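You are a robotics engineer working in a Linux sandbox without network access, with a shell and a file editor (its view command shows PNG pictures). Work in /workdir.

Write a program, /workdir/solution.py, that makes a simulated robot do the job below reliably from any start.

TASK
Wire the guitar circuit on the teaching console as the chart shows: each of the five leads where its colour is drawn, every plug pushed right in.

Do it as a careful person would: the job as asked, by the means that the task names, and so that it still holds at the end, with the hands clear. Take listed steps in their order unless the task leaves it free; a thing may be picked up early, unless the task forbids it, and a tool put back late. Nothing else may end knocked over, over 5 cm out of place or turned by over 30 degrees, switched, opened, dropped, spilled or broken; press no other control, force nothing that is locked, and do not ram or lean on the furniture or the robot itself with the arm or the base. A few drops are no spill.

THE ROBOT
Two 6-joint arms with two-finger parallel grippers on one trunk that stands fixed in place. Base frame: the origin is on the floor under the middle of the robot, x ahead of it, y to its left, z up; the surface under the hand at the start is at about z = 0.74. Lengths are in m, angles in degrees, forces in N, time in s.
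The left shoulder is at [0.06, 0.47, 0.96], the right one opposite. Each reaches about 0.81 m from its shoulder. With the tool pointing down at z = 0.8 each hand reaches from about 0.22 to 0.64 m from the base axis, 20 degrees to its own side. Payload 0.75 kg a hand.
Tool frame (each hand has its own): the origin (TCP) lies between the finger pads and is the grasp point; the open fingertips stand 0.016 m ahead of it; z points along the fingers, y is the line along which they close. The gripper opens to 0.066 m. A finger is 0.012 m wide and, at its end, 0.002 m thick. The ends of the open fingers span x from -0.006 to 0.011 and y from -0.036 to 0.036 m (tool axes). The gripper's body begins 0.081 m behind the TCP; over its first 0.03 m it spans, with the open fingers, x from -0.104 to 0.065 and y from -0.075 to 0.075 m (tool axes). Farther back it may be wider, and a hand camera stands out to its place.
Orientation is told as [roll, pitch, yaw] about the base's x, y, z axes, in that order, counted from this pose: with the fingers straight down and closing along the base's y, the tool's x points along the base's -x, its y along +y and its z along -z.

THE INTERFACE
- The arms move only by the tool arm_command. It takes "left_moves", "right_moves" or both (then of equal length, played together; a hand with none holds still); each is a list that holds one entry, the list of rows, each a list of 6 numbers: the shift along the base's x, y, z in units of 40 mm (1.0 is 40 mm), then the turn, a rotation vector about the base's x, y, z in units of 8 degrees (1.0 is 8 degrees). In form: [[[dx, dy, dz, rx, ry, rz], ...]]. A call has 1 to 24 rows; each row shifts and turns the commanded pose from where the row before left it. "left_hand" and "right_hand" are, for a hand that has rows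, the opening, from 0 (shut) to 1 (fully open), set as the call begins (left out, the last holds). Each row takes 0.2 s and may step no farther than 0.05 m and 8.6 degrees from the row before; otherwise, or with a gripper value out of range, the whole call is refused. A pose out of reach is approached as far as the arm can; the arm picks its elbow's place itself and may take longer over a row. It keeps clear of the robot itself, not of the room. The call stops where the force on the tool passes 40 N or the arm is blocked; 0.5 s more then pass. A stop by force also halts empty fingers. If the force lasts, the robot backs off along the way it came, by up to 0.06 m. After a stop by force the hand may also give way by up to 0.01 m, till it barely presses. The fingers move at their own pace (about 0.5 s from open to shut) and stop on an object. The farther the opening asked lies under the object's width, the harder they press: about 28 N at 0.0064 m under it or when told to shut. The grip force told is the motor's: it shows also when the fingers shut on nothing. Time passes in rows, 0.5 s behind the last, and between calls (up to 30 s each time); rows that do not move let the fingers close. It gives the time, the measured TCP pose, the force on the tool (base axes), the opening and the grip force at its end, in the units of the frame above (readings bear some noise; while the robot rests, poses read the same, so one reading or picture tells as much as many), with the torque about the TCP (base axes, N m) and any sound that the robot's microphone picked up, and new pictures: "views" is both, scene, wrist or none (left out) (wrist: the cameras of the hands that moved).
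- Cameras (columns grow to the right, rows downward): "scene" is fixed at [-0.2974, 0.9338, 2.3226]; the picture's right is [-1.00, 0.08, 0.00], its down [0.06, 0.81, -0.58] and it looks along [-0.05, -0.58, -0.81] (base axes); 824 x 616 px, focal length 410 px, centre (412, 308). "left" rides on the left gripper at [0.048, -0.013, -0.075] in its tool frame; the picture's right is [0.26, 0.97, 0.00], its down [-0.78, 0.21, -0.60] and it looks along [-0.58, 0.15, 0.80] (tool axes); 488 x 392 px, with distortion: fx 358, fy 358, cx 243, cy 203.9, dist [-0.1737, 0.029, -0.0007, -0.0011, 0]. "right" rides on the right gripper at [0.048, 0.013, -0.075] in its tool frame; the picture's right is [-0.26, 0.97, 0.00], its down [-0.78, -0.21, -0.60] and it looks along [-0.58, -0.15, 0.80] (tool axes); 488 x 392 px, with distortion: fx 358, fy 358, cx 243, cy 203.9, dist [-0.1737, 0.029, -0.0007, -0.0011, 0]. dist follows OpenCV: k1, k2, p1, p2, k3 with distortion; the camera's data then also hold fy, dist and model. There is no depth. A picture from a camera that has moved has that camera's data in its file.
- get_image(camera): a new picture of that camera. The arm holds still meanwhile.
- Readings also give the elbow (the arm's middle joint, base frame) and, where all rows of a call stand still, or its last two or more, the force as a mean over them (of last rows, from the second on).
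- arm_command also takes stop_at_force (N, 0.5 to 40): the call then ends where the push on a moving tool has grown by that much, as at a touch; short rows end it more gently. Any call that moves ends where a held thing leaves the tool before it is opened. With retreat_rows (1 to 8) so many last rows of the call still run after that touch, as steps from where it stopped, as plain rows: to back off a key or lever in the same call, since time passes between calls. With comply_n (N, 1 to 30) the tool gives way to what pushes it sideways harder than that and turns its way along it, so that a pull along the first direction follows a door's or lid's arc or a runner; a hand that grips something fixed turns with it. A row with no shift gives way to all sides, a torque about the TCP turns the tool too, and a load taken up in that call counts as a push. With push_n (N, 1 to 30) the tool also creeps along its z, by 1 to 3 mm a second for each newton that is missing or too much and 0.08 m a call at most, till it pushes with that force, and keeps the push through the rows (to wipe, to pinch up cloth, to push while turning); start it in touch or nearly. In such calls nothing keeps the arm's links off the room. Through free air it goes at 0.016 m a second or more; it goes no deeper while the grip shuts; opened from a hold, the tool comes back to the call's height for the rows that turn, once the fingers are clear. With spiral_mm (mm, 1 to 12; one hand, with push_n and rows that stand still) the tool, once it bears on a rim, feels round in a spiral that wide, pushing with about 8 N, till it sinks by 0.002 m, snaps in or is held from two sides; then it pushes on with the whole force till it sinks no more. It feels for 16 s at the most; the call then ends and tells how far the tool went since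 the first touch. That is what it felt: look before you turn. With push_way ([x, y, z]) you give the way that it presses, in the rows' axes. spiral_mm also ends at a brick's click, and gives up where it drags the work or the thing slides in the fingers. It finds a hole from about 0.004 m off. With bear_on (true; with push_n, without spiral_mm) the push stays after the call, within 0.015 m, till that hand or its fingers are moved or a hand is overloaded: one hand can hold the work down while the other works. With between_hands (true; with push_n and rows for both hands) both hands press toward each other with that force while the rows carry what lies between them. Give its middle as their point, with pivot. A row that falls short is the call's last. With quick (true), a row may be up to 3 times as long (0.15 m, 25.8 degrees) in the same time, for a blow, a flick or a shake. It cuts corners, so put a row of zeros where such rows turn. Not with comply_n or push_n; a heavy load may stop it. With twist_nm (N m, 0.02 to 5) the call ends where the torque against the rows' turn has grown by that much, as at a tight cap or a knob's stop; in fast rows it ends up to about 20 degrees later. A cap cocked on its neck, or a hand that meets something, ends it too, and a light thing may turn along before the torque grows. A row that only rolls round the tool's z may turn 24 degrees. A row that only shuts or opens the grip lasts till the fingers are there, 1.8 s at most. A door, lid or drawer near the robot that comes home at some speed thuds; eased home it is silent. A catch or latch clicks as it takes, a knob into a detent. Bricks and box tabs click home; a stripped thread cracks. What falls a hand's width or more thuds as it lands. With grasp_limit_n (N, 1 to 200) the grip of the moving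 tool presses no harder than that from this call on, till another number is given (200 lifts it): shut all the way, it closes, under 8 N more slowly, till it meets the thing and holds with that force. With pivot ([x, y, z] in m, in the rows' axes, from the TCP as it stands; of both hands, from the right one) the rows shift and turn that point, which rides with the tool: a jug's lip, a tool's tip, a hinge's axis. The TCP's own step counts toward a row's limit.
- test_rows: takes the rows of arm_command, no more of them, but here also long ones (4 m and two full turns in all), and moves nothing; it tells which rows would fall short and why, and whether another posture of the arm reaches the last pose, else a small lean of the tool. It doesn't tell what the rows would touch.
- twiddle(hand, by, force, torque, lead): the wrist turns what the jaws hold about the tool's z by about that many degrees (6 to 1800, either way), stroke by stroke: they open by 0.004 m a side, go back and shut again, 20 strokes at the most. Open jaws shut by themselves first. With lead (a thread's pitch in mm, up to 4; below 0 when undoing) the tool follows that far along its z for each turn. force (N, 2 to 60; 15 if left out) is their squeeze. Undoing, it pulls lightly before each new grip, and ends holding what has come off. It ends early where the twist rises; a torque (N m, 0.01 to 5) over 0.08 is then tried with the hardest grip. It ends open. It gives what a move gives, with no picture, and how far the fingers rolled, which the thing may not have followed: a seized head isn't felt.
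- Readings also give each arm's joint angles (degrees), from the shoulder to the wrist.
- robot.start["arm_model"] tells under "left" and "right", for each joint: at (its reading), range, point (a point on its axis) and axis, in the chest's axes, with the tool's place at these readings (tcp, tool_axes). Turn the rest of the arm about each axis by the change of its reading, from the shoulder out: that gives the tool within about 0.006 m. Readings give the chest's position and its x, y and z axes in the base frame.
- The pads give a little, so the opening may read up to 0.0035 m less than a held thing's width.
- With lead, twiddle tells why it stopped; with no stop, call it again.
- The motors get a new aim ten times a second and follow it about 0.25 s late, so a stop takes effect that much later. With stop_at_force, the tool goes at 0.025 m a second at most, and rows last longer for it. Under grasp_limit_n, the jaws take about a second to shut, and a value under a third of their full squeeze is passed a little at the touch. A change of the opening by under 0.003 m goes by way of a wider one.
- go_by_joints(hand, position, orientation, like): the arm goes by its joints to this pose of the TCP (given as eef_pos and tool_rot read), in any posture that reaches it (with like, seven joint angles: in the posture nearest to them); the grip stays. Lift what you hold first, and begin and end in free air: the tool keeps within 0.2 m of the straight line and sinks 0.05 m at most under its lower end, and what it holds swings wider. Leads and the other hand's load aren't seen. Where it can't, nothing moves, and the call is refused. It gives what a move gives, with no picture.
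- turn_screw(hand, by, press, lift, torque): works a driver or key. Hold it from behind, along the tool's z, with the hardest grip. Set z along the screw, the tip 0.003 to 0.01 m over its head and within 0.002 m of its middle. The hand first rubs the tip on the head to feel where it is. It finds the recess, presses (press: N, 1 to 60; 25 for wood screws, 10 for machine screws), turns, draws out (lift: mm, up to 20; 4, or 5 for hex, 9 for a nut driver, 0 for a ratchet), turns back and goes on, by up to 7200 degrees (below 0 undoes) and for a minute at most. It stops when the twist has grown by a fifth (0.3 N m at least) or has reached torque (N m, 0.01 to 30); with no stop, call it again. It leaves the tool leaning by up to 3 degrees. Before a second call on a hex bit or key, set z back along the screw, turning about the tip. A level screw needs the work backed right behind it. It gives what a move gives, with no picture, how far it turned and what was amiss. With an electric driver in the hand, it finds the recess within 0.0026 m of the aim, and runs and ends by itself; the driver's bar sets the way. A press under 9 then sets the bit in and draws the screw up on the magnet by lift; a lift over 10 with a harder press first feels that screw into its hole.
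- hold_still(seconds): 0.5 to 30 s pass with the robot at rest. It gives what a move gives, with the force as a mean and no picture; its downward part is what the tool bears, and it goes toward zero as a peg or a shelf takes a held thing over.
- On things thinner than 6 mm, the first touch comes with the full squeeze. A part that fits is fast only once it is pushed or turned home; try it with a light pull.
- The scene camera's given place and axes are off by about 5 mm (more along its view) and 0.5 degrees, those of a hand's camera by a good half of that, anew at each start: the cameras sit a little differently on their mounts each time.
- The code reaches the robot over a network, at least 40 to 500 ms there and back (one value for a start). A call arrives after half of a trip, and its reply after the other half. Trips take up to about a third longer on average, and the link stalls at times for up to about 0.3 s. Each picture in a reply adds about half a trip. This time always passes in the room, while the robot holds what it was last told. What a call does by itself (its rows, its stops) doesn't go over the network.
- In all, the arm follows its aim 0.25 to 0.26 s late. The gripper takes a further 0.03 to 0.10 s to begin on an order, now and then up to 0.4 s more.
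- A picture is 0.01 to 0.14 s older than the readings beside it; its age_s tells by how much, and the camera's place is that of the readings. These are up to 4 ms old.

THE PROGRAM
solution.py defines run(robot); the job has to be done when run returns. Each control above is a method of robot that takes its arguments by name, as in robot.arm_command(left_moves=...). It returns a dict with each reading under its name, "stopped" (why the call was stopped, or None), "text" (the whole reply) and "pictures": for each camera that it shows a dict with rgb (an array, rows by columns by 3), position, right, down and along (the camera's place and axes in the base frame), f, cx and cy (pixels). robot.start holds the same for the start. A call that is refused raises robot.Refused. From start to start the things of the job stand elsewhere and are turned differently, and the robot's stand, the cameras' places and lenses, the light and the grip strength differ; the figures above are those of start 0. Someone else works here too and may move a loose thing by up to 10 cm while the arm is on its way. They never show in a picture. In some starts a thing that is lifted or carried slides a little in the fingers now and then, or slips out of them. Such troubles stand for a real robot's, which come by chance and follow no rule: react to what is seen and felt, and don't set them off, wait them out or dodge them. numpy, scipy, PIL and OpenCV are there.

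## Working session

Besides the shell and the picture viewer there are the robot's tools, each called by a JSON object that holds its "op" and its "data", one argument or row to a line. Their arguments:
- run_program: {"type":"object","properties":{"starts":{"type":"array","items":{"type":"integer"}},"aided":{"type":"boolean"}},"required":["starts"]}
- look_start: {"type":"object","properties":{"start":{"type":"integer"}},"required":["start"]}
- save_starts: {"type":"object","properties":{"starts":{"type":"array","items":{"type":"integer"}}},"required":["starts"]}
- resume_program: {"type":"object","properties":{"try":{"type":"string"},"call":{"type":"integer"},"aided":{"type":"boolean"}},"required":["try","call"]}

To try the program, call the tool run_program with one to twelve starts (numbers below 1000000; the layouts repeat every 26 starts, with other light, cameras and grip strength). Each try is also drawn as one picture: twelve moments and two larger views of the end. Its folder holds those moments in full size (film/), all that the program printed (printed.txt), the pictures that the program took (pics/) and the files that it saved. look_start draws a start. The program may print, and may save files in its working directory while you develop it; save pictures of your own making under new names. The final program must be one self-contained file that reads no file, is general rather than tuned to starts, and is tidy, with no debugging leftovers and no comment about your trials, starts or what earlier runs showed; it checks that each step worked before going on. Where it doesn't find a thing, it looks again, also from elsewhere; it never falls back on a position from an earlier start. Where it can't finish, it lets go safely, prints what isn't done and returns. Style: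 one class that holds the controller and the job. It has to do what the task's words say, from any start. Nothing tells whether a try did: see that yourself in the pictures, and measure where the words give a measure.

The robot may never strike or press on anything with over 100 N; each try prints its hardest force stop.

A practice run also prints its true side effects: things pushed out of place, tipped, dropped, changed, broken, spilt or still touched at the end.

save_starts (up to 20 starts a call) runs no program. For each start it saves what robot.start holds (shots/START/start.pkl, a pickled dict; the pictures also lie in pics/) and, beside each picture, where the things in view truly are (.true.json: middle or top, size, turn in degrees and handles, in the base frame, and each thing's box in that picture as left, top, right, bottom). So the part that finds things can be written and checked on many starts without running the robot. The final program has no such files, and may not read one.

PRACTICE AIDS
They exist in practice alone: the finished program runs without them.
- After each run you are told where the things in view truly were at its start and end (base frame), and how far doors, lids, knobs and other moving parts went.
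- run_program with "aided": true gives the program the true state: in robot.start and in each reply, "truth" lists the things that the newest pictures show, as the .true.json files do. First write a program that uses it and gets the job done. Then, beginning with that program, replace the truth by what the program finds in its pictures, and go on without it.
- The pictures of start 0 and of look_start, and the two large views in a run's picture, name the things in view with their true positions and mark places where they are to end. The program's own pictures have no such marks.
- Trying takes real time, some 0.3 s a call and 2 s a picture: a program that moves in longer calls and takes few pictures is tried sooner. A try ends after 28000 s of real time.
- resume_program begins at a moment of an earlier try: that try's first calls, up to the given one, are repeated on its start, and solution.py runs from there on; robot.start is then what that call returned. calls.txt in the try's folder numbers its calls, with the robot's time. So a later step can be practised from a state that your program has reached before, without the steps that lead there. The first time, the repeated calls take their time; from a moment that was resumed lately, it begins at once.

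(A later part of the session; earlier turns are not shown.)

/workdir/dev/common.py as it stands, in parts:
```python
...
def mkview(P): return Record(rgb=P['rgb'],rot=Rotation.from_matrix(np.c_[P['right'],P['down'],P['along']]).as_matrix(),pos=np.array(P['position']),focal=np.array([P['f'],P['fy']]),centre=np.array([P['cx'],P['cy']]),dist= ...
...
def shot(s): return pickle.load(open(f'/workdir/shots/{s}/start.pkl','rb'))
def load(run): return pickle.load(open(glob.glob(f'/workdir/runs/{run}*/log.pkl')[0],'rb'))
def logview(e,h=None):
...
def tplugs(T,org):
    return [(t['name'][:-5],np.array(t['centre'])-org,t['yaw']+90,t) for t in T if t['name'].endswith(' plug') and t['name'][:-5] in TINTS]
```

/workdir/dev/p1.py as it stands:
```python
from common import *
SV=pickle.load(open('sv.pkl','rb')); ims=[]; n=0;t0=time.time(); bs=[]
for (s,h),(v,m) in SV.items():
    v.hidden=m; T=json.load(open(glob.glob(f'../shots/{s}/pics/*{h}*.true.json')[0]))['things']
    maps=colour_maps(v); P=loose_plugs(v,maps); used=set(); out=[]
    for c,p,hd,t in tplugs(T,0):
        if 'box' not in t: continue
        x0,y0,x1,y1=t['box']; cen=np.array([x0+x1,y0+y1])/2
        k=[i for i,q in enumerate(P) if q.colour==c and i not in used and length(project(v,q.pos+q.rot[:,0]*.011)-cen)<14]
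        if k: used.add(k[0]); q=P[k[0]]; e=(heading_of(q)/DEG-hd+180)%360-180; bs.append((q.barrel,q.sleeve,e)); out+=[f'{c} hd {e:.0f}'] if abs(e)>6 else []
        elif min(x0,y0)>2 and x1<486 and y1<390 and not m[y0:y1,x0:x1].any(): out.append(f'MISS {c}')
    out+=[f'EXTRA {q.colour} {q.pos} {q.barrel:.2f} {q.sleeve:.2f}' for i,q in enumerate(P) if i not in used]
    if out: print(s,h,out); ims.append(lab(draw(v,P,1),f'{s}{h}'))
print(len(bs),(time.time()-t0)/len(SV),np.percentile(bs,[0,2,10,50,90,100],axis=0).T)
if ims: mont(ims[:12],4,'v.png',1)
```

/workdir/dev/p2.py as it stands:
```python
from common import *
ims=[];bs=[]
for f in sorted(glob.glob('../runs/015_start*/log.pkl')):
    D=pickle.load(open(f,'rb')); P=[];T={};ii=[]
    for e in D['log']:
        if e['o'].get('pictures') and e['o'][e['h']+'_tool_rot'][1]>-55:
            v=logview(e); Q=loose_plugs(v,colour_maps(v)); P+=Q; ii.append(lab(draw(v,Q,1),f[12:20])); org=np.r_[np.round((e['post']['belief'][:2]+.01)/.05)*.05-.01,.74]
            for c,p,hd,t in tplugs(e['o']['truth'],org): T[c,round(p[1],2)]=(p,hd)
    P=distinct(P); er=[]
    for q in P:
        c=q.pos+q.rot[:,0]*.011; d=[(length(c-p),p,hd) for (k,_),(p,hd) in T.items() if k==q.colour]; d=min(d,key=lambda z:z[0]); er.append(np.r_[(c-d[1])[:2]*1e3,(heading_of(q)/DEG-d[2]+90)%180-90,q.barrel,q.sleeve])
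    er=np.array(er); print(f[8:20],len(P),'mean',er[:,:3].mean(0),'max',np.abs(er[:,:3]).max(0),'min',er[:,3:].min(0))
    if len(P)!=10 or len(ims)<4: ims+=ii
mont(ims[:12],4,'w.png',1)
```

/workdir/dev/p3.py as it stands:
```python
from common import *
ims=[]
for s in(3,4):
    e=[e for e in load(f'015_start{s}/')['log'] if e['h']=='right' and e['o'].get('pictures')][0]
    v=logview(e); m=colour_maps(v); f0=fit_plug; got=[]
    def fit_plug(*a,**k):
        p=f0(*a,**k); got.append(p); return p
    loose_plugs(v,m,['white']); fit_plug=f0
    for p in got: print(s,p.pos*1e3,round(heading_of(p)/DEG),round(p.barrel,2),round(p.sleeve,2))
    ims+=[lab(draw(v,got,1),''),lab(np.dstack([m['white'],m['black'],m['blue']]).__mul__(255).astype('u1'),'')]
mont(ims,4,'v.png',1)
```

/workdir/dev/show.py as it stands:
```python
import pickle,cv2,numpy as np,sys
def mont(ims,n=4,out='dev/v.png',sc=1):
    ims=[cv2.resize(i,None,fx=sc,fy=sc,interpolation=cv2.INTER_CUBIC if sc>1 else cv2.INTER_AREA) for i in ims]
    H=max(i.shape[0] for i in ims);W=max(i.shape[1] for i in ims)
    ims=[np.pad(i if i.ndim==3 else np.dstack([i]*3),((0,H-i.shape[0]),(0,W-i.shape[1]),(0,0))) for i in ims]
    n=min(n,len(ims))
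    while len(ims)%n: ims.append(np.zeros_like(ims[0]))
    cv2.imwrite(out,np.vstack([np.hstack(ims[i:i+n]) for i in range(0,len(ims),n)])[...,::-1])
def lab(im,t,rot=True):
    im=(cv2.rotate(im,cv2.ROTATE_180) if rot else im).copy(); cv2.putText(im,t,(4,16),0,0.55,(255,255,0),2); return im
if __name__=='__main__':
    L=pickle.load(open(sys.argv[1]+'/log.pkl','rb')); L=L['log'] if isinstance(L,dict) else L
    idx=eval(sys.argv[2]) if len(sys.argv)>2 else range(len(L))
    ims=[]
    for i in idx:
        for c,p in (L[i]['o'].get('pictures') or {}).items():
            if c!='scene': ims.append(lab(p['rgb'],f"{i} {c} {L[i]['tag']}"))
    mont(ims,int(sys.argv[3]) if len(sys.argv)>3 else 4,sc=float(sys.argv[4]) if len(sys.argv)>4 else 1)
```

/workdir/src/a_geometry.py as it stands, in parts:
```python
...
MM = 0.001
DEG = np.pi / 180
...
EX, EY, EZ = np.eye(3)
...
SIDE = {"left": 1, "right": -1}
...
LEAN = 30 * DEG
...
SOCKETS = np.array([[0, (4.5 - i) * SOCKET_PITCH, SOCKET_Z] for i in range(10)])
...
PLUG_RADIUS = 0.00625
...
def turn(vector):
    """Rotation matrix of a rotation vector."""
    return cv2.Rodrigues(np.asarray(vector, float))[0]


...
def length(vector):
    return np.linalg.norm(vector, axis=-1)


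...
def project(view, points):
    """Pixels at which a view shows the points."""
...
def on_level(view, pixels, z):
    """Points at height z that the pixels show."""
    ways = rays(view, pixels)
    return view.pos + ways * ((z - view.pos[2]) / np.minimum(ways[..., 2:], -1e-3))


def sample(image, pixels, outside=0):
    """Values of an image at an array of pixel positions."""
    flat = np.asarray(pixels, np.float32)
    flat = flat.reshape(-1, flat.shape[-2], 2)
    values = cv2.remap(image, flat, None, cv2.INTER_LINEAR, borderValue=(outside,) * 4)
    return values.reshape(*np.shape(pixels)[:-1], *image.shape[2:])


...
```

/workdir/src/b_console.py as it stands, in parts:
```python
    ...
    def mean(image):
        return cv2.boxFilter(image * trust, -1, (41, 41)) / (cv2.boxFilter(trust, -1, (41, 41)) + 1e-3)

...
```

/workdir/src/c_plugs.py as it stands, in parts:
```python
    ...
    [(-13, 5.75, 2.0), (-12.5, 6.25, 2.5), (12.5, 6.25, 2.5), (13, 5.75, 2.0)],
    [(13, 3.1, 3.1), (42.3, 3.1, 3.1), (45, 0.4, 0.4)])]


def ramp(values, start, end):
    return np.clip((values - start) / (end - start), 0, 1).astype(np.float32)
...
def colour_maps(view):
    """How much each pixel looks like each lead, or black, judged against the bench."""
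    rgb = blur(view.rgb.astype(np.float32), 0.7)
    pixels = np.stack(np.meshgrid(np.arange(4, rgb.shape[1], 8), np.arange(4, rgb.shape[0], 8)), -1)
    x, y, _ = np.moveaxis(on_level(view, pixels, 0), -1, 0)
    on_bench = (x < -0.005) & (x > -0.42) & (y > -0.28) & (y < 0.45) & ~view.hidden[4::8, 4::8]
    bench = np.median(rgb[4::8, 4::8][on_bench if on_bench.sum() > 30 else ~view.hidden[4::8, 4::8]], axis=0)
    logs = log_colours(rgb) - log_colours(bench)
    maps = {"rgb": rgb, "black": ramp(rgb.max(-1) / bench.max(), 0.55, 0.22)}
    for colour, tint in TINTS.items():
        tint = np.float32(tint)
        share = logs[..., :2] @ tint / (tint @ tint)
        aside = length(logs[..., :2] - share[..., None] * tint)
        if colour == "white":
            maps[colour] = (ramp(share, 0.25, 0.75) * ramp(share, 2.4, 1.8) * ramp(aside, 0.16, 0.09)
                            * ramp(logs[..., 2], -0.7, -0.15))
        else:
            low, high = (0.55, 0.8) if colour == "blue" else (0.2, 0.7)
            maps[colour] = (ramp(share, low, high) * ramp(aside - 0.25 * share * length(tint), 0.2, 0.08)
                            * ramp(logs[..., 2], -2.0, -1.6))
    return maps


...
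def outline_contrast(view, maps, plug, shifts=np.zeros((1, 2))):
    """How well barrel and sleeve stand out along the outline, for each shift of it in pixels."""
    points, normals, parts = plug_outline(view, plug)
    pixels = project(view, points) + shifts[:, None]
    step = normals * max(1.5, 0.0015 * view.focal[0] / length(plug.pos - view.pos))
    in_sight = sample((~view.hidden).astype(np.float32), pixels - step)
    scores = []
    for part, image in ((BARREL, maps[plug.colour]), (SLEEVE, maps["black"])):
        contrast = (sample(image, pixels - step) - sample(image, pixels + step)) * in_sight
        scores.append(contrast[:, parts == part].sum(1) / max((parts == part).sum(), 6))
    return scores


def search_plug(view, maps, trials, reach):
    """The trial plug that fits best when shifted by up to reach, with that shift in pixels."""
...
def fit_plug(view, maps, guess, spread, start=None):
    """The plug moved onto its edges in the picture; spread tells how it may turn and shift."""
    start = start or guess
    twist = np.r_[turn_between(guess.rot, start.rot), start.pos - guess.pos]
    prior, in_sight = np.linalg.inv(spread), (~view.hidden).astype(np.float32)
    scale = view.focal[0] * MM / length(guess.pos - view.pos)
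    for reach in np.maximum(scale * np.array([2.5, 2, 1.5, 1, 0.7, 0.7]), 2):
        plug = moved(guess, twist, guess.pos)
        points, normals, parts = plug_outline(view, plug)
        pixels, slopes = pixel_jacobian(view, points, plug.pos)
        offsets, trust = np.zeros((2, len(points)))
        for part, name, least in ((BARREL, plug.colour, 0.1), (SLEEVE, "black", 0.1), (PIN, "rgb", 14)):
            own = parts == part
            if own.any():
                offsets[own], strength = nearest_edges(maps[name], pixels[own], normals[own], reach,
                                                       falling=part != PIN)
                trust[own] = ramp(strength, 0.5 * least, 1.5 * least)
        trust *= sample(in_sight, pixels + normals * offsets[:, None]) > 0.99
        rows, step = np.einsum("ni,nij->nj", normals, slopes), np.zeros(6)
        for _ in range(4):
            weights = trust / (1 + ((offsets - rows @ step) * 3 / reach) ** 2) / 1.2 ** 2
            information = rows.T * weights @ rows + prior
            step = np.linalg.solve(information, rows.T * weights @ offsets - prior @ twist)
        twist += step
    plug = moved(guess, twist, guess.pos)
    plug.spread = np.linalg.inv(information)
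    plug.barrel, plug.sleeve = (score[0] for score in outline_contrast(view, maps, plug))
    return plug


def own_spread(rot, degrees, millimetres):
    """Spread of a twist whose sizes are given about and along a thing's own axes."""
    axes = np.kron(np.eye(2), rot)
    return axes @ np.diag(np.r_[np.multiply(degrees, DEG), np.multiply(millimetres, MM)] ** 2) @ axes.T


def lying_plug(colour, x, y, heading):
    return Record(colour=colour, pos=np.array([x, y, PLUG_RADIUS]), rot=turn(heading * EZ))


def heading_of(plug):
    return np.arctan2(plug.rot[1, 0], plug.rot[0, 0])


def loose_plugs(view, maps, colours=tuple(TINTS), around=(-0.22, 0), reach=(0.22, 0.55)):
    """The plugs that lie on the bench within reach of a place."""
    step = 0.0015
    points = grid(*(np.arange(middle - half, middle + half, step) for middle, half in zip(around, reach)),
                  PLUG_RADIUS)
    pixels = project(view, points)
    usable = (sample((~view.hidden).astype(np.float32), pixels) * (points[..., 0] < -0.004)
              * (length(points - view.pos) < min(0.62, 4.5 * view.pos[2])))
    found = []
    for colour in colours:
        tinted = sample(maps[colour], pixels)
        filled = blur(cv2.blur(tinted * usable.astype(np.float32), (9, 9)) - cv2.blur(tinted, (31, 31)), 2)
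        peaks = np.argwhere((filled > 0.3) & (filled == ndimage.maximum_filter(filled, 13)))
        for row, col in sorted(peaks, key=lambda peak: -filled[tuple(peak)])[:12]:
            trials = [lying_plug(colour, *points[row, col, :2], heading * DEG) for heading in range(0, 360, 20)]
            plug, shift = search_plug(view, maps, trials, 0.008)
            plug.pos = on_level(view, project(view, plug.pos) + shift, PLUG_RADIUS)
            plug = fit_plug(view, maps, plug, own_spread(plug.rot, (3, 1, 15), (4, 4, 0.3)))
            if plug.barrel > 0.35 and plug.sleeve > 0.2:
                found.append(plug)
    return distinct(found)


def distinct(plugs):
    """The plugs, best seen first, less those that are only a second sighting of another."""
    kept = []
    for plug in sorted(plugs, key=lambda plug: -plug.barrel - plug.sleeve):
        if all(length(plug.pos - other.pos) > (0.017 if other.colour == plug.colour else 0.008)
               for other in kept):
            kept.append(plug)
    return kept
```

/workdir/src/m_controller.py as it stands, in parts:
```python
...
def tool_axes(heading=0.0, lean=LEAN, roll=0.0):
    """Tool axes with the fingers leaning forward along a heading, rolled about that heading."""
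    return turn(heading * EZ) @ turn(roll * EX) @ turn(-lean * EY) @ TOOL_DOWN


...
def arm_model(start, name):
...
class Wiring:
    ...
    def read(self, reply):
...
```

View /workdir/dev/v.png

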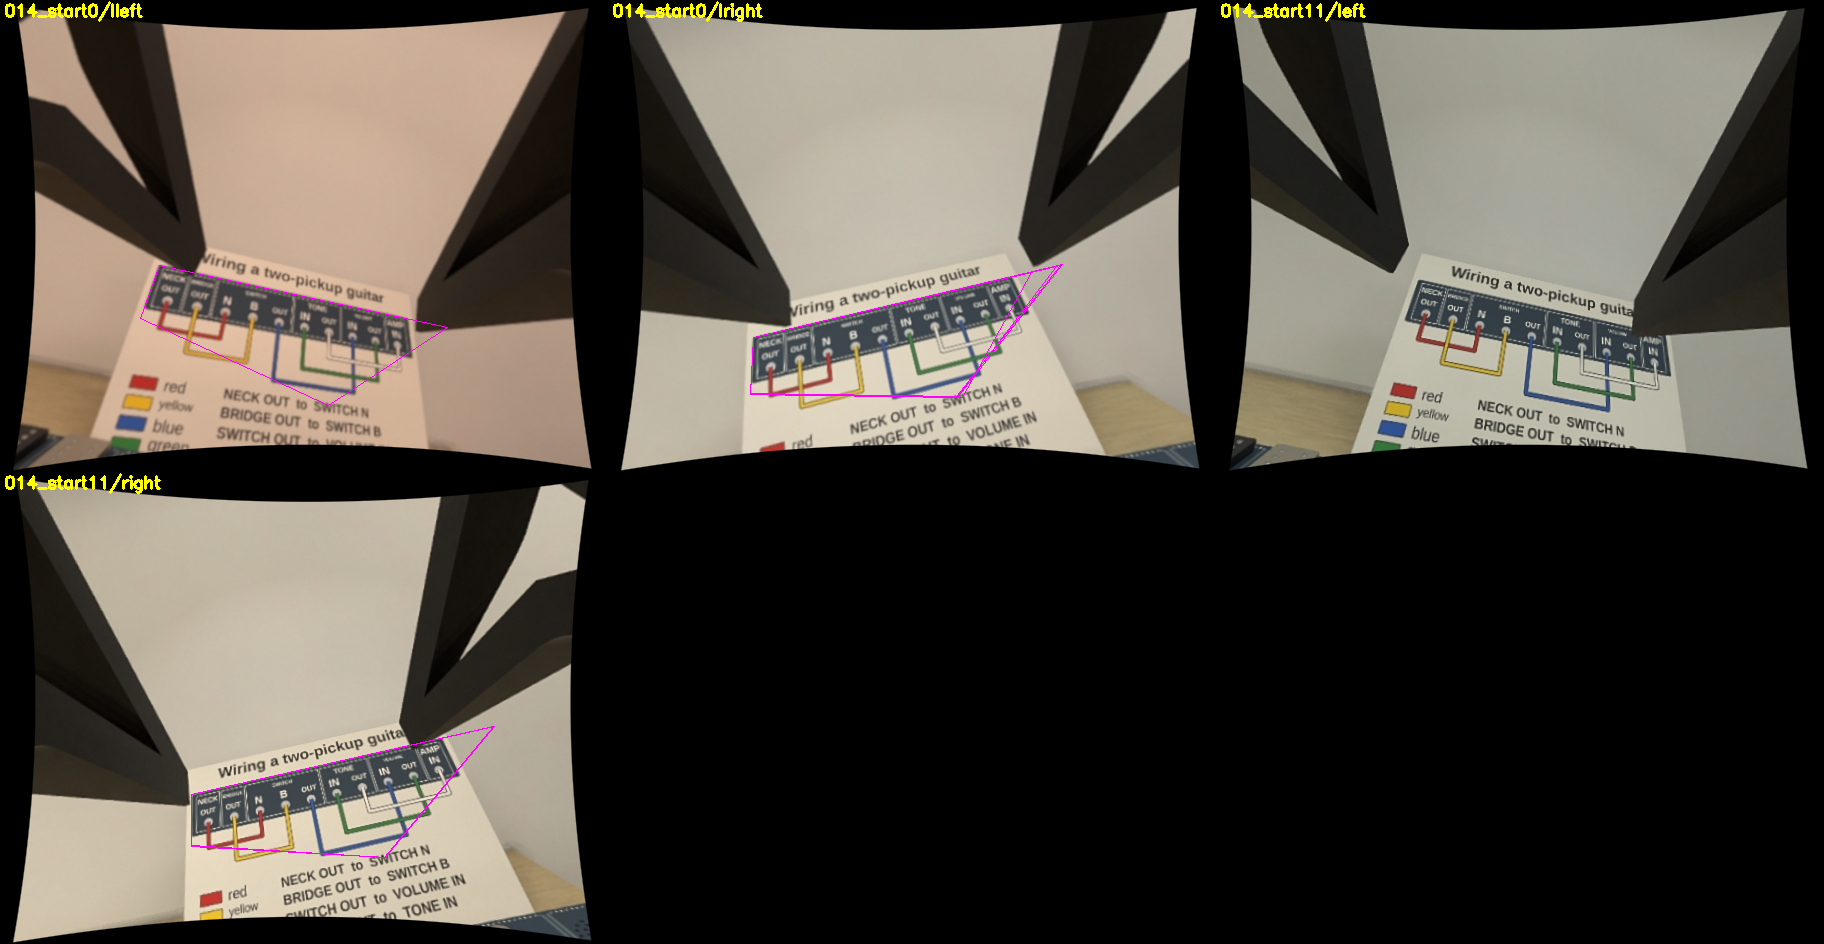

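```bash
cd /workdir/dev; rm v.png; sed -i "s|glob.glob(f'/workdir/runs/{run}\*/log.pkl')\[0\]|f'/workdir/runs/{run}/log.pkl'|" common.py; python3 p3.py
```

```text
(no output)
```

```bash
cd /workdir/dev; sed -i "s/^from common import \*/from common import *; import common/; s/    def fit_plug(/    def fp(/; s/    loose_plugs(v,m,\['white'\]); fit_plug=f0/    common.fit_plug=fp; loose_plugs(v,m,['white']); common.fit_plug=f0/" p3.py; python3 p3.py
```

```text
3 [-114.64  -88.45    6.26] 11 0.74 0.63
3 [-101.96 -140.9     6.25] -171 0.88 0.0
3 [-224.07 -354.1     6.25] -101 0.33 0.0
3 [ -61.69 -345.88    6.24] 9 0.28 -0.0
3 [ -65.21 -480.47    6.25] 160 0.36 0.0
4 [-57.51 -90.38   6.25] 166 0.92 0.03
4 [ -68.59 -143.76    6.26] -12 0.93 0.26
4 [-210.31 -350.66    6.25] 84 0.41 0.0
4 [-180.39 -343.41    6.25] 0 0.47 0.0
4 [-200.63 -389.34    6.25] 21 0.4 -0.0
4 [-163.03 -399.82    6.25] -2 0.36 0.0
```

```bash
cd /workdir; python3 - <<'E'
p='/workdir/src/c_plugs.py'; s=open(p).read()
s=s.replace("0.55, 0.22)}","0.7, 0.22)}")
s=s.replace("sample(image, pixels + step))","sample(image, pixels + step, outside=1))")
old=s[s.index("            trials = [lying_plug"):s.index("    return distinct(found)")]
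s=s.replace(old,'''            trials = [lying_plug(colour, *points[row, col, :2], heading * DEG) for heading in range(0, 360, 20)]
            plug, shift = search_plug(view, maps, trials, 0.008)
            place = on_level(view, project(view, plug.pos) + shift, PLUG_RADIUS)[:2]
            for heading in heading_of(plug) + np.array([0, np.pi]):
                plug = lying_plug(colour, *place, heading)
                plug = fit_plug(view, maps, plug, own_spread(plug.rot, (3, 1, 15), (4, 4, 0.3)))
                if plug.barrel > 0.42 and plug.sleeve > 0.2:
                    found.append(plug)
''')
s=s.replace('''outline_contrast(view, maps, plug))
    return plug
''','''outline_contrast(view, maps, plug))
    cable, pin = sample(maps[plug.colour], project(view, plug.pos + ENDS[..., None] * plug.rot[:, 0])).mean(1)
    plug.score = plug.barrel + plug.sleeve + 0.5 * (cable - pin)
    return plug
''')
s=s.replace('''(45, 0.4, 0.4)])]
''','''(45, 0.4, 0.4)])]
# Places along a plug where its cable shows the lead's colour, and where its pin does not.
ENDS = np.array([[-28, -32, -36], [28, 32, 36]]) * MM
''')
s=s.replace("-plug.barrel - plug.sleeve","-plug.score")
open(p,'w').write(s)
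E
cd dev; python3 p2.py; python3 p1.py
```

```text
015_start1/l 9 mean [1.68 0.58 0.64] max [2.48 2.02 2.17] min [0.85 0.44]
015_start12/ 9 mean [1.67 0.   0.07] max [2.88 0.8  3.01] min [0.57 0.48]
015_start13/ 10 mean [ 1.88 -0.64  0.1 ] max [2.96 2.96 1.36] min [0.65 0.5 ]
015_start14/ 10 mean [ 1.42 -0.08  0.03] max [2.53 0.59 1.51] min [0.7 0.6]
015_start2/l 9 mean [ 1.75 -0.15 -0.3 ] max [2.25 1.93 0.64] min [0.75 0.55]
015_start3/l 10 mean [1.38 0.29 0.02] max [2.99 0.93 2.1 ] min [0.68 0.45]
015_start4/l 10 mean [ 1.85 -0.06 -0.78] max [3.33 1.15 2.25] min [0.79 0.26]
015_start5/l 10 mean [1.95 0.03 0.31] max [2.87 1.03 1.19] min [0.79 0.44]
015_start6/l 10 mean [1.77 0.57 8.6 ] max [ 3.6   3.37 55.96] min [0.5  0.36]
015_start7/l 10 mean [0.88 0.1  0.35] max [2.12 2.01 5.31] min [0.5  0.44]
015_start8/l 10 mean [ 1.9   0.03 -0.22] max [3.43 0.92 1.21] min [0.81 0.4 ]
015_start9/l 10 mean [1.39 0.56 0.1 ] max [2.23 1.29 2.57] min [0.78 0.44]
0 left ['white hd -9', 'EXTRA blue [-0.07  0.04  0.01] 0.44 0.23']
1 left ['EXTRA yellow [-0.1   0.3   0.01] 0.43 0.68']
6 left ['blue hd 22']
10 right ['blue hd 91']
16 left ['red hd 179', 'red hd 179']
23 left ['red hd -180', 'red hd -180', 'white hd -8']
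25 left ['white hd -7']
244 1.2318783071306016 [[   0.43    0.54    0.71    0.91    0.96    0.98]
 [   0.23    0.32    0.42    0.59    0.71    0.77]
 [-179.98   -5.49   -1.69   -0.08    1.4   178.76]]
```

```bash
cd /workdir/dev; cat > r1.py <<'E'
from common import *
W={'red':[0,2],'yellow':[1,3],'blue':[4,7],'green':[5,8],'white':[6,9]}
SV=pickle.load(open('sv.pkl','rb')); ALL={}
for s in range(26):
    v=SV[s,'left'][0]; st=shot(s); d=mkview(st['pictures']['left']); o=on_level(d,project(v,SOCKETS[2])[None],.773)[0]-SOCKETS[2]; org=np.r_[np.round((o[:2]+.01)/.05)*.05-.01,.74]; org[0]=.488 if s in(1,4) else .538
    T={}
    for f in glob.glob(f'../shots/{s}/pics/*.true.json'):
        for c,p,hd,t in tplugs(json.load(open(f))['things'],org): T[c,round(p[1],3)]=(p,(hd+45+1e-3)%90-45 if abs(hd)>50 else hd)
    out=[]; ALL[s]=(org,[])
    for c in W:
        ps=sorted([(k[1],*x) for k,x in T.items() if k[0]==c],key=lambda z:-z[0])
        for (y,p,hd),k in zip(ps,W[c]):
            ALL[s][1].append(lying_plug(c,*(p-turn(hd*DEG*EZ)[:,0]*.011)[:2],hd*DEG))
            if len(ps)<2: continue
            best=[]
            for h,sd in SIDE.items():
                sh=np.array(st['arm_model'][h]['point'][1])+st['chest position']
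                dist=lambda pos,R:length(org+pos-.2*R[:,2]-sh)
                a=dist(p-turn(hd*DEG*EZ)[:,0]*.014+[0,0,.0125],tool_axes(hd*DEG)); b=dist(SOCKETS[k]+[-.016,0,.012],tool_axes(0,LEAN,-sd*35*DEG))
                best.append((max(a,b),h[0],a,b))
            b=min(best)
            if b[0]>.555: out.append(f'{c}{k} {b[1]} {b[2]:.3f} {b[3]:.3f}')
    print(s,org[:2],len(T),out)
pickle.dump(ALL,open('all.pkl','wb'))
m=arm_model(st,'left'); print([length(m.points[2]-m.points[1]),length(m.points[4]-m.points[2]),(m.pos-m.points[4])@m.rot[:,2]*1e3],m.points)
E
python3 r1.py
```

```text
0 [0.54 0.04] 10 ['blue7 r 0.584 0.455']
1 [ 0.49 -0.16] 10 ['red0 r 0.459 0.555']
2 [ 0.54 -0.06] 10 ['blue4 r 0.561 0.497']
3 [ 0.54 -0.06] 10 []
4 [ 0.49 -0.01] 10 []
5 [ 0.54 -0.16] 10 ['red0 l 0.584 0.461', 'yellow3 l 0.467 0.577']
6 [0.54 0.04] 10 ['blue7 r 0.571 0.455']
7 [ 0.54 -0.06] 10 []
8 [ 0.54 -0.16] 10 ['yellow3 l 0.437 0.577']
9 [ 0.54 -0.16] 10 ['yellow3 l 0.468 0.577']
10 [ 0.54 -0.06] 10 ['red2 r 0.526 0.577']
11 [ 0.54 -0.06] 10 []
12 [ 0.54 -0.06] 10 ['blue4 r 0.560 0.496']
13 [ 0.54 -0.06] 10 []
14 [ 0.54 -0.06] 10 []
15 [ 0.54 -0.16] 10 ['red0 r 0.487 0.585', 'yellow3 l 0.462 0.577']
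16 [ 0.54 -0.01] 10 []
17 [ 0.54 -0.01] 10 []
18 [ 0.54 -0.11] 10 ['red0 l 0.564 0.432']
19 [0.54 0.04] 10 []
20 [0.54 0.04] 9 []
21 [ 0.54 -0.06] 10 ['red2 r 0.520 0.577']
22 [ 0.54 -0.11] 10 []
23 [0.54 0.04] 10 ['blue7 l 0.512 0.593']
24 [ 0.54 -0.06] 10 []
25 [ 0.54 -0.01] 10 []
[np.float64(0.3058639893809012), np.float64(0.29998228281016864), np.float64(199.72111380913756)] [[0.06 0.47 0.91]
 [0.06 0.47 0.96]
 [0.16 0.35 1.22]
 [0.28 0.19 1.23]
 [0.34 0.11 1.23]
 [0.34 0.11 1.13]]
```

```bash
cd /workdir; ls; wc -l src/*.py dev/*.py; cat src/a_geometry.py
```

```text
dev
pics
runs
shots
solution.py
src
start0
  221 src/a_geometry.py
  245 src/b_console.py
  204 src/c_plugs.py
   59 src/d_chart.py
  192 src/m_controller.py
   21 dev/c1.py
    7 dev/c2.py
   81 dev/c3.py
   11 dev/c4.py
   12 dev/cam.py
   12 dev/ch.py
   20 dev/common.py
   24 dev/cs.py
   22 dev/e1.py
   25 dev/e2.py
   17 dev/e3.py
   18 dev/e4.py
   10 dev/f1.py
   45 dev/f2.py
   19 dev/j1.py
   14 dev/k1.py
   12 dev/k2.py
   24 dev/kin.py
   33 dev/lib0.py
   50 dev/lib1.py
   24 dev/logw.py
   18 dev/mont.py
   15 dev/p1.py
   14 dev/p2.py
   11 dev/p3.py
   13 dev/plot.py
   25 dev/r1.py
   19 dev/s1.py
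   19 dev/s2.py
   18 dev/show.py
   24 dev/t1.py
   15 dev/t2.py
   18 dev/t3.py
   13 dev/t4.py
   18 dev/t5.py
    8 dev/tr.py
   13 dev/v1.py
   16 dev/v2.py
   22 dev/v3.py
 1721 total
"""Wire the guitar circuit on the teaching console as its chart shows.

All seeing and planning is done in the console's frame: the origin lies on the bench under the
middle of the socket face, x points into the console, y to the left, z up.  The arms' readings
are a few millimetres and degrees off, so each wrist picture is aligned with a drawing of the
socket face, which tells where that hand truly is.
"""
from functools import lru_cache
from itertools import product
from types import SimpleNamespace as Record

import cv2
import numpy as np
from scipy import ndimage
from scipy.spatial.transform import Rotation

MM = 0.001
DEG = np.pi / 180
BENCH_Z = 0.74
EX, EY, EZ = np.eye(3)

# The arms.
SIDE = {"left": 1, "right": -1}
JOINTS = [0, 1, 3, 4, 5, 6]
TOOL_DOWN = np.diag([-1.0, 1.0, -1.0])
FULL_OPENING = 0.066
# Half of the dead band that friction gives each joint.
JOINT_PLAY = np.array([0.16, 1.2, 0.43, 0.16, 0.28, 0.17]) * DEG
# How far a joint's true angle may lie from its reading, and how that and the middle of its dead
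# band wander over a radian of the arm's travel.
JOINT_DOUBT = np.array([1, 1, 1, 2.5, 2, 2.5]) * DEG
JOINT_DRIFT = np.array([0.2, 0.25, 0.35, 0.5, 0.5, 0.5]) * DEG
PLAY_DRIFT = np.array([0.15, 0.4, 0.4, 0.3, 0.4, 0.3]) * DEG
PICTURE_NOISE = np.diag([0.1 * DEG] * 3 + [0.0002] * 3) ** 2
MOST_ROWS = 24
# The fingers lean forward so that the arms reach the console and the camera sees the socket.
LEAN = 30 * DEG
# Outline of a finger in the tool frame, y counted outward from its pad: front edge, end, back.
FINGER = np.array([[-10, 0, -30], [-1.6, 0, 16.3], [8.1, 0, 16.3], [8.1, 1.5, 16.3],
                   [14.8, 16.5, -15]]) * MM

# The console's face: the label over each socket, and the sockets that share a printed frame.
LABELS = ["OUT", "OUT", "N", "B", "OUT", "IN", "OUT", "IN", "OUT", "IN"]
FRAMES = [(0, 0), (1, 1), (2, 4), (5, 6), (7, 8), (9, 9)]
SOCKET_PITCH = 0.055
SOCKET_Z = 0.033
SOCKETS = np.array([[0, (4.5 - i) * SOCKET_PITCH, SOCKET_Z] for i in range(10)])
CONSOLE_HALF = 0.3025
CONSOLE_TOP = 0.064

# A plug's own frame: x runs along it to the pin's tip, the origin is the barrel's middle.
BARREL_HALF = 0.013
PLUG_RADIUS = 0.00625
PIN_RADIUS = 0.0031
TIP_X = 0.045
TAIL_X = -0.023


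# ---------------------------------------------------------------- geometry

def turn(vector):
    """Rotation matrix of a rotation vector."""
    return cv2.Rodrigues(np.asarray(vector, float))[0]


def turn_between(start, end):
    """Rotation vector that takes one orientation to another."""
    return Rotation.from_matrix(end @ start.T).as_rotvec()


def length(vector):
    return np.linalg.norm(vector, axis=-1)


def unit(vector):
    return vector / np.maximum(length(vector), 1e-12)[..., None]


def grid(xs, ys, zs):
    """Points of a plane: the first varying coordinate runs down the rows."""
    return np.stack(np.meshgrid(xs, ys, zs, indexing="ij"), -1).squeeze()


def forward(model, q):
    """Tool position, tool axes and Jacobian of an arm at the joint angles q."""
    rot, shift, axes, points = np.eye(3), np.zeros(3), [], []
    for axis, point, angle in zip(model.axes, model.points, q - model.q0):
        axes.append(rot @ axis)
        points.append(rot @ point + shift)
        step = turn(axis * angle)
        shift, rot = shift + rot @ (point - step @ point), rot @ step
    pos, axes = rot @ model.pos + shift, np.array(axes)
    return pos, rot @ model.rot, np.vstack([np.cross(axes, pos - np.array(points)).T, axes.T])


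def inverse(model, pos, rot, q):
    """Joint angles near q that reach the pose, and whether they do."""
    for _ in range(30):
        at, axes, jacobian = forward(model, q)
        error = np.r_[pos - at, turn_between(axes, rot)]
        if np.abs(error).max() < 1e-5:
            return q, True
        step = np.linalg.solve(jacobian.T @ jacobian + 1e-6 * np.eye(6), jacobian.T @ error)
        q = np.clip(q + step * min(1, 0.3 / np.abs(step).max()), *model.limits.T)
    return q, False


def project(view, points):
    """Pixels at which a view shows the points."""
    local = (points - view.pos) @ view.rot
    depth = np.maximum(local[..., 2], 1e-3)
    x, y = local[..., 0] / depth, local[..., 1] / depth
    k1, k2, p1, p2, k3 = view.dist
    r2 = np.minimum(x * x + y * y, 2.0)
    gain = 1 + r2 * (k1 + r2 * (k2 + r2 * k3))
    bent = np.stack([x * gain + 2 * p1 * x * y + p2 * (r2 + 2 * x * x),
                     y * gain + 2 * p2 * x * y + p1 * (r2 + 2 * y * y)], -1)
    return bent * view.focal + view.centre


def rays(view, pixels):
    """Directions in which the pixels look."""
    ideal = ((np.asarray(pixels, float) - view.centre) / view.focal).reshape(-1, 1, 2)
    flat = cv2.undistortPointsIter(ideal, np.eye(3), view.dist, None, None, (3, 20, 1e-9))[:, 0]
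    return (np.c_[flat, np.ones(len(flat))] @ view.rot.T).reshape(*np.shape(pixels)[:-1], 3)


def on_level(view, pixels, z):
    """Points at height z that the pixels show."""
    ways = rays(view, pixels)
    return view.pos + ways * ((z - view.pos[2]) / np.minimum(ways[..., 2:], -1e-3))


def sample(image, pixels, outside=0):
    """Values of an image at an array of pixel positions."""
    flat = np.asarray(pixels, np.float32)
    flat = flat.reshape(-1, flat.shape[-2], 2)
    values = cv2.remap(image, flat, None, cv2.INTER_LINEAR, borderValue=(outside,) * 4)
    return values.reshape(*np.shape(pixels)[:-1], *image.shape[2:])


def blur(image, sigma):
    return cv2.GaussianBlur(image, (0, 0), sigma)


def disc(radius):
    size = 2 * max(int(round(radius)), 1) + 1
    return cv2.getStructuringElement(cv2.MORPH_ELLIPSE, (size, size))


def moved(view, twist, pivot):
    """The view after a small turn about the pivot and a shift."""
    rot = turn(twist[:3])
    return Record(**{**vars(view), "rot": rot @ view.rot,
                     "pos": pivot + rot @ (view.pos - pivot) + twist[3:]})


def pixel_jacobian(view, points, pivot):
    """How the points' pixels change as the points turn about the pivot and shift."""
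    here = project(view, points)
    slopes = np.stack([project(view, points + 1e-5 * axis) - here for axis in np.eye(3)], -1) / 1e-5
    return here, np.concatenate([np.cross((points - pivot)[:, None], slopes), slopes], -1)


def nearest_edges(image, pixels, normals, reach, falling=False):
    """Offsets along the normals to the strongest nearby edge, and that edge's strength."""
    steps = np.arange(-reach - 1, reach + 1.01, 0.25)
    profile = sample(image, pixels[:, None] + steps[:, None] * normals[:, None])
    change = (profile[:, :-4] - profile[:, 4:]).reshape(len(pixels), len(steps) - 4, -1)
    change = length(np.maximum(change, 0) if falling else change)
    offsets = steps[2:-2]
    best = np.argmax(change * (1 - 0.4 * (offsets / reach) ** 2), axis=1)
    near = np.abs(offsets - offsets[best, None]) <= 1
    strength = change[np.arange(len(best)), best]
    weights = near * np.maximum(change - 0.7 * strength[:, None], 0) + 1e-9
    return weights @ offsets / weights.sum(1), strength


# ---------------------------------------------------------------- the hand in its own picture

def finger_outlines(opening):
    return [FINGER * [1, side, 1] + [0, side * opening / 2, 0] for side in (1, -1)]


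def finger_mask(view, opening):
    """Pixels that the fingers cover; the view is given in the tool frame."""
    mask = np.zeros(view.rgb.shape[:2], np.uint8)
    for side, (root, front, back, outer, heel) in zip((1, -1), finger_outlines(opening)):
        corners = np.array([front + 1.5 * (root - front), front, back, outer, heel,
                            heel + [0.015, side * 0.03, -0.02], root + [-0.02, side * 0.06, 0]])
        edges = np.linspace(corners, np.roll(corners, -1, 0), 8, axis=1).reshape(-1, 3)
        cv2.fillPoly(mask, [project(view, edges).round().astype(np.int32)], 1)
    return cv2.dilate(mask, disc(3)) > 0


def fit_mount(view, opening):
    """The camera's true place in the tool frame, from the fingers' edges, and the share found."""
    points, ways = [], []
    for root, front, back, outer, heel in finger_outlines(opening):
        for start, end, shares in ((front, root, np.linspace(0.04, 0.3, 12)),
                                   (front, back, np.linspace(0.2, 0.8, 8)),
                                   (outer, heel, np.linspace(0.08, 0.6, 14))):
            points += [start + share * (end - start) for share in shares]
            ways += [unit(end - start) * MM] * len(shares)
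    points, ways = np.array(points), np.array(ways)
    dark = blur(np.clip(view.rgb.max(-1), 35, 110).astype(np.float32), 0.7)
    shift = np.zeros(6)
    for reach in (24, 16, 10, 6, 4, 3, 2):
        trial = moved(view, shift, np.zeros(3))
        pixels, slopes = pixel_jacobian(trial, points, np.zeros(3))
        normals = unit(project(trial, points + ways) - pixels)[:, ::-1] * [1, -1]
        offsets, strength = nearest_edges(dark, pixels, normals, reach)
        rows = -np.einsum("ni,nij->nj", normals, slopes[..., 3:])
        step = np.zeros(3)
        for _ in range(5):
            weights = (strength > 12) / (1 + ((offsets - rows @ step) * 4 / reach) ** 2)
            step = np.linalg.solve(rows.T * weights @ rows + np.eye(3) / 0.004 ** 2,
                                   rows.T * weights @ offsets - shift[3:] / 0.004 ** 2)
        shift[3:] += step
    return view.pos + shift[3:], np.mean((strength > 12) & (np.abs(offsets) < 1))
```

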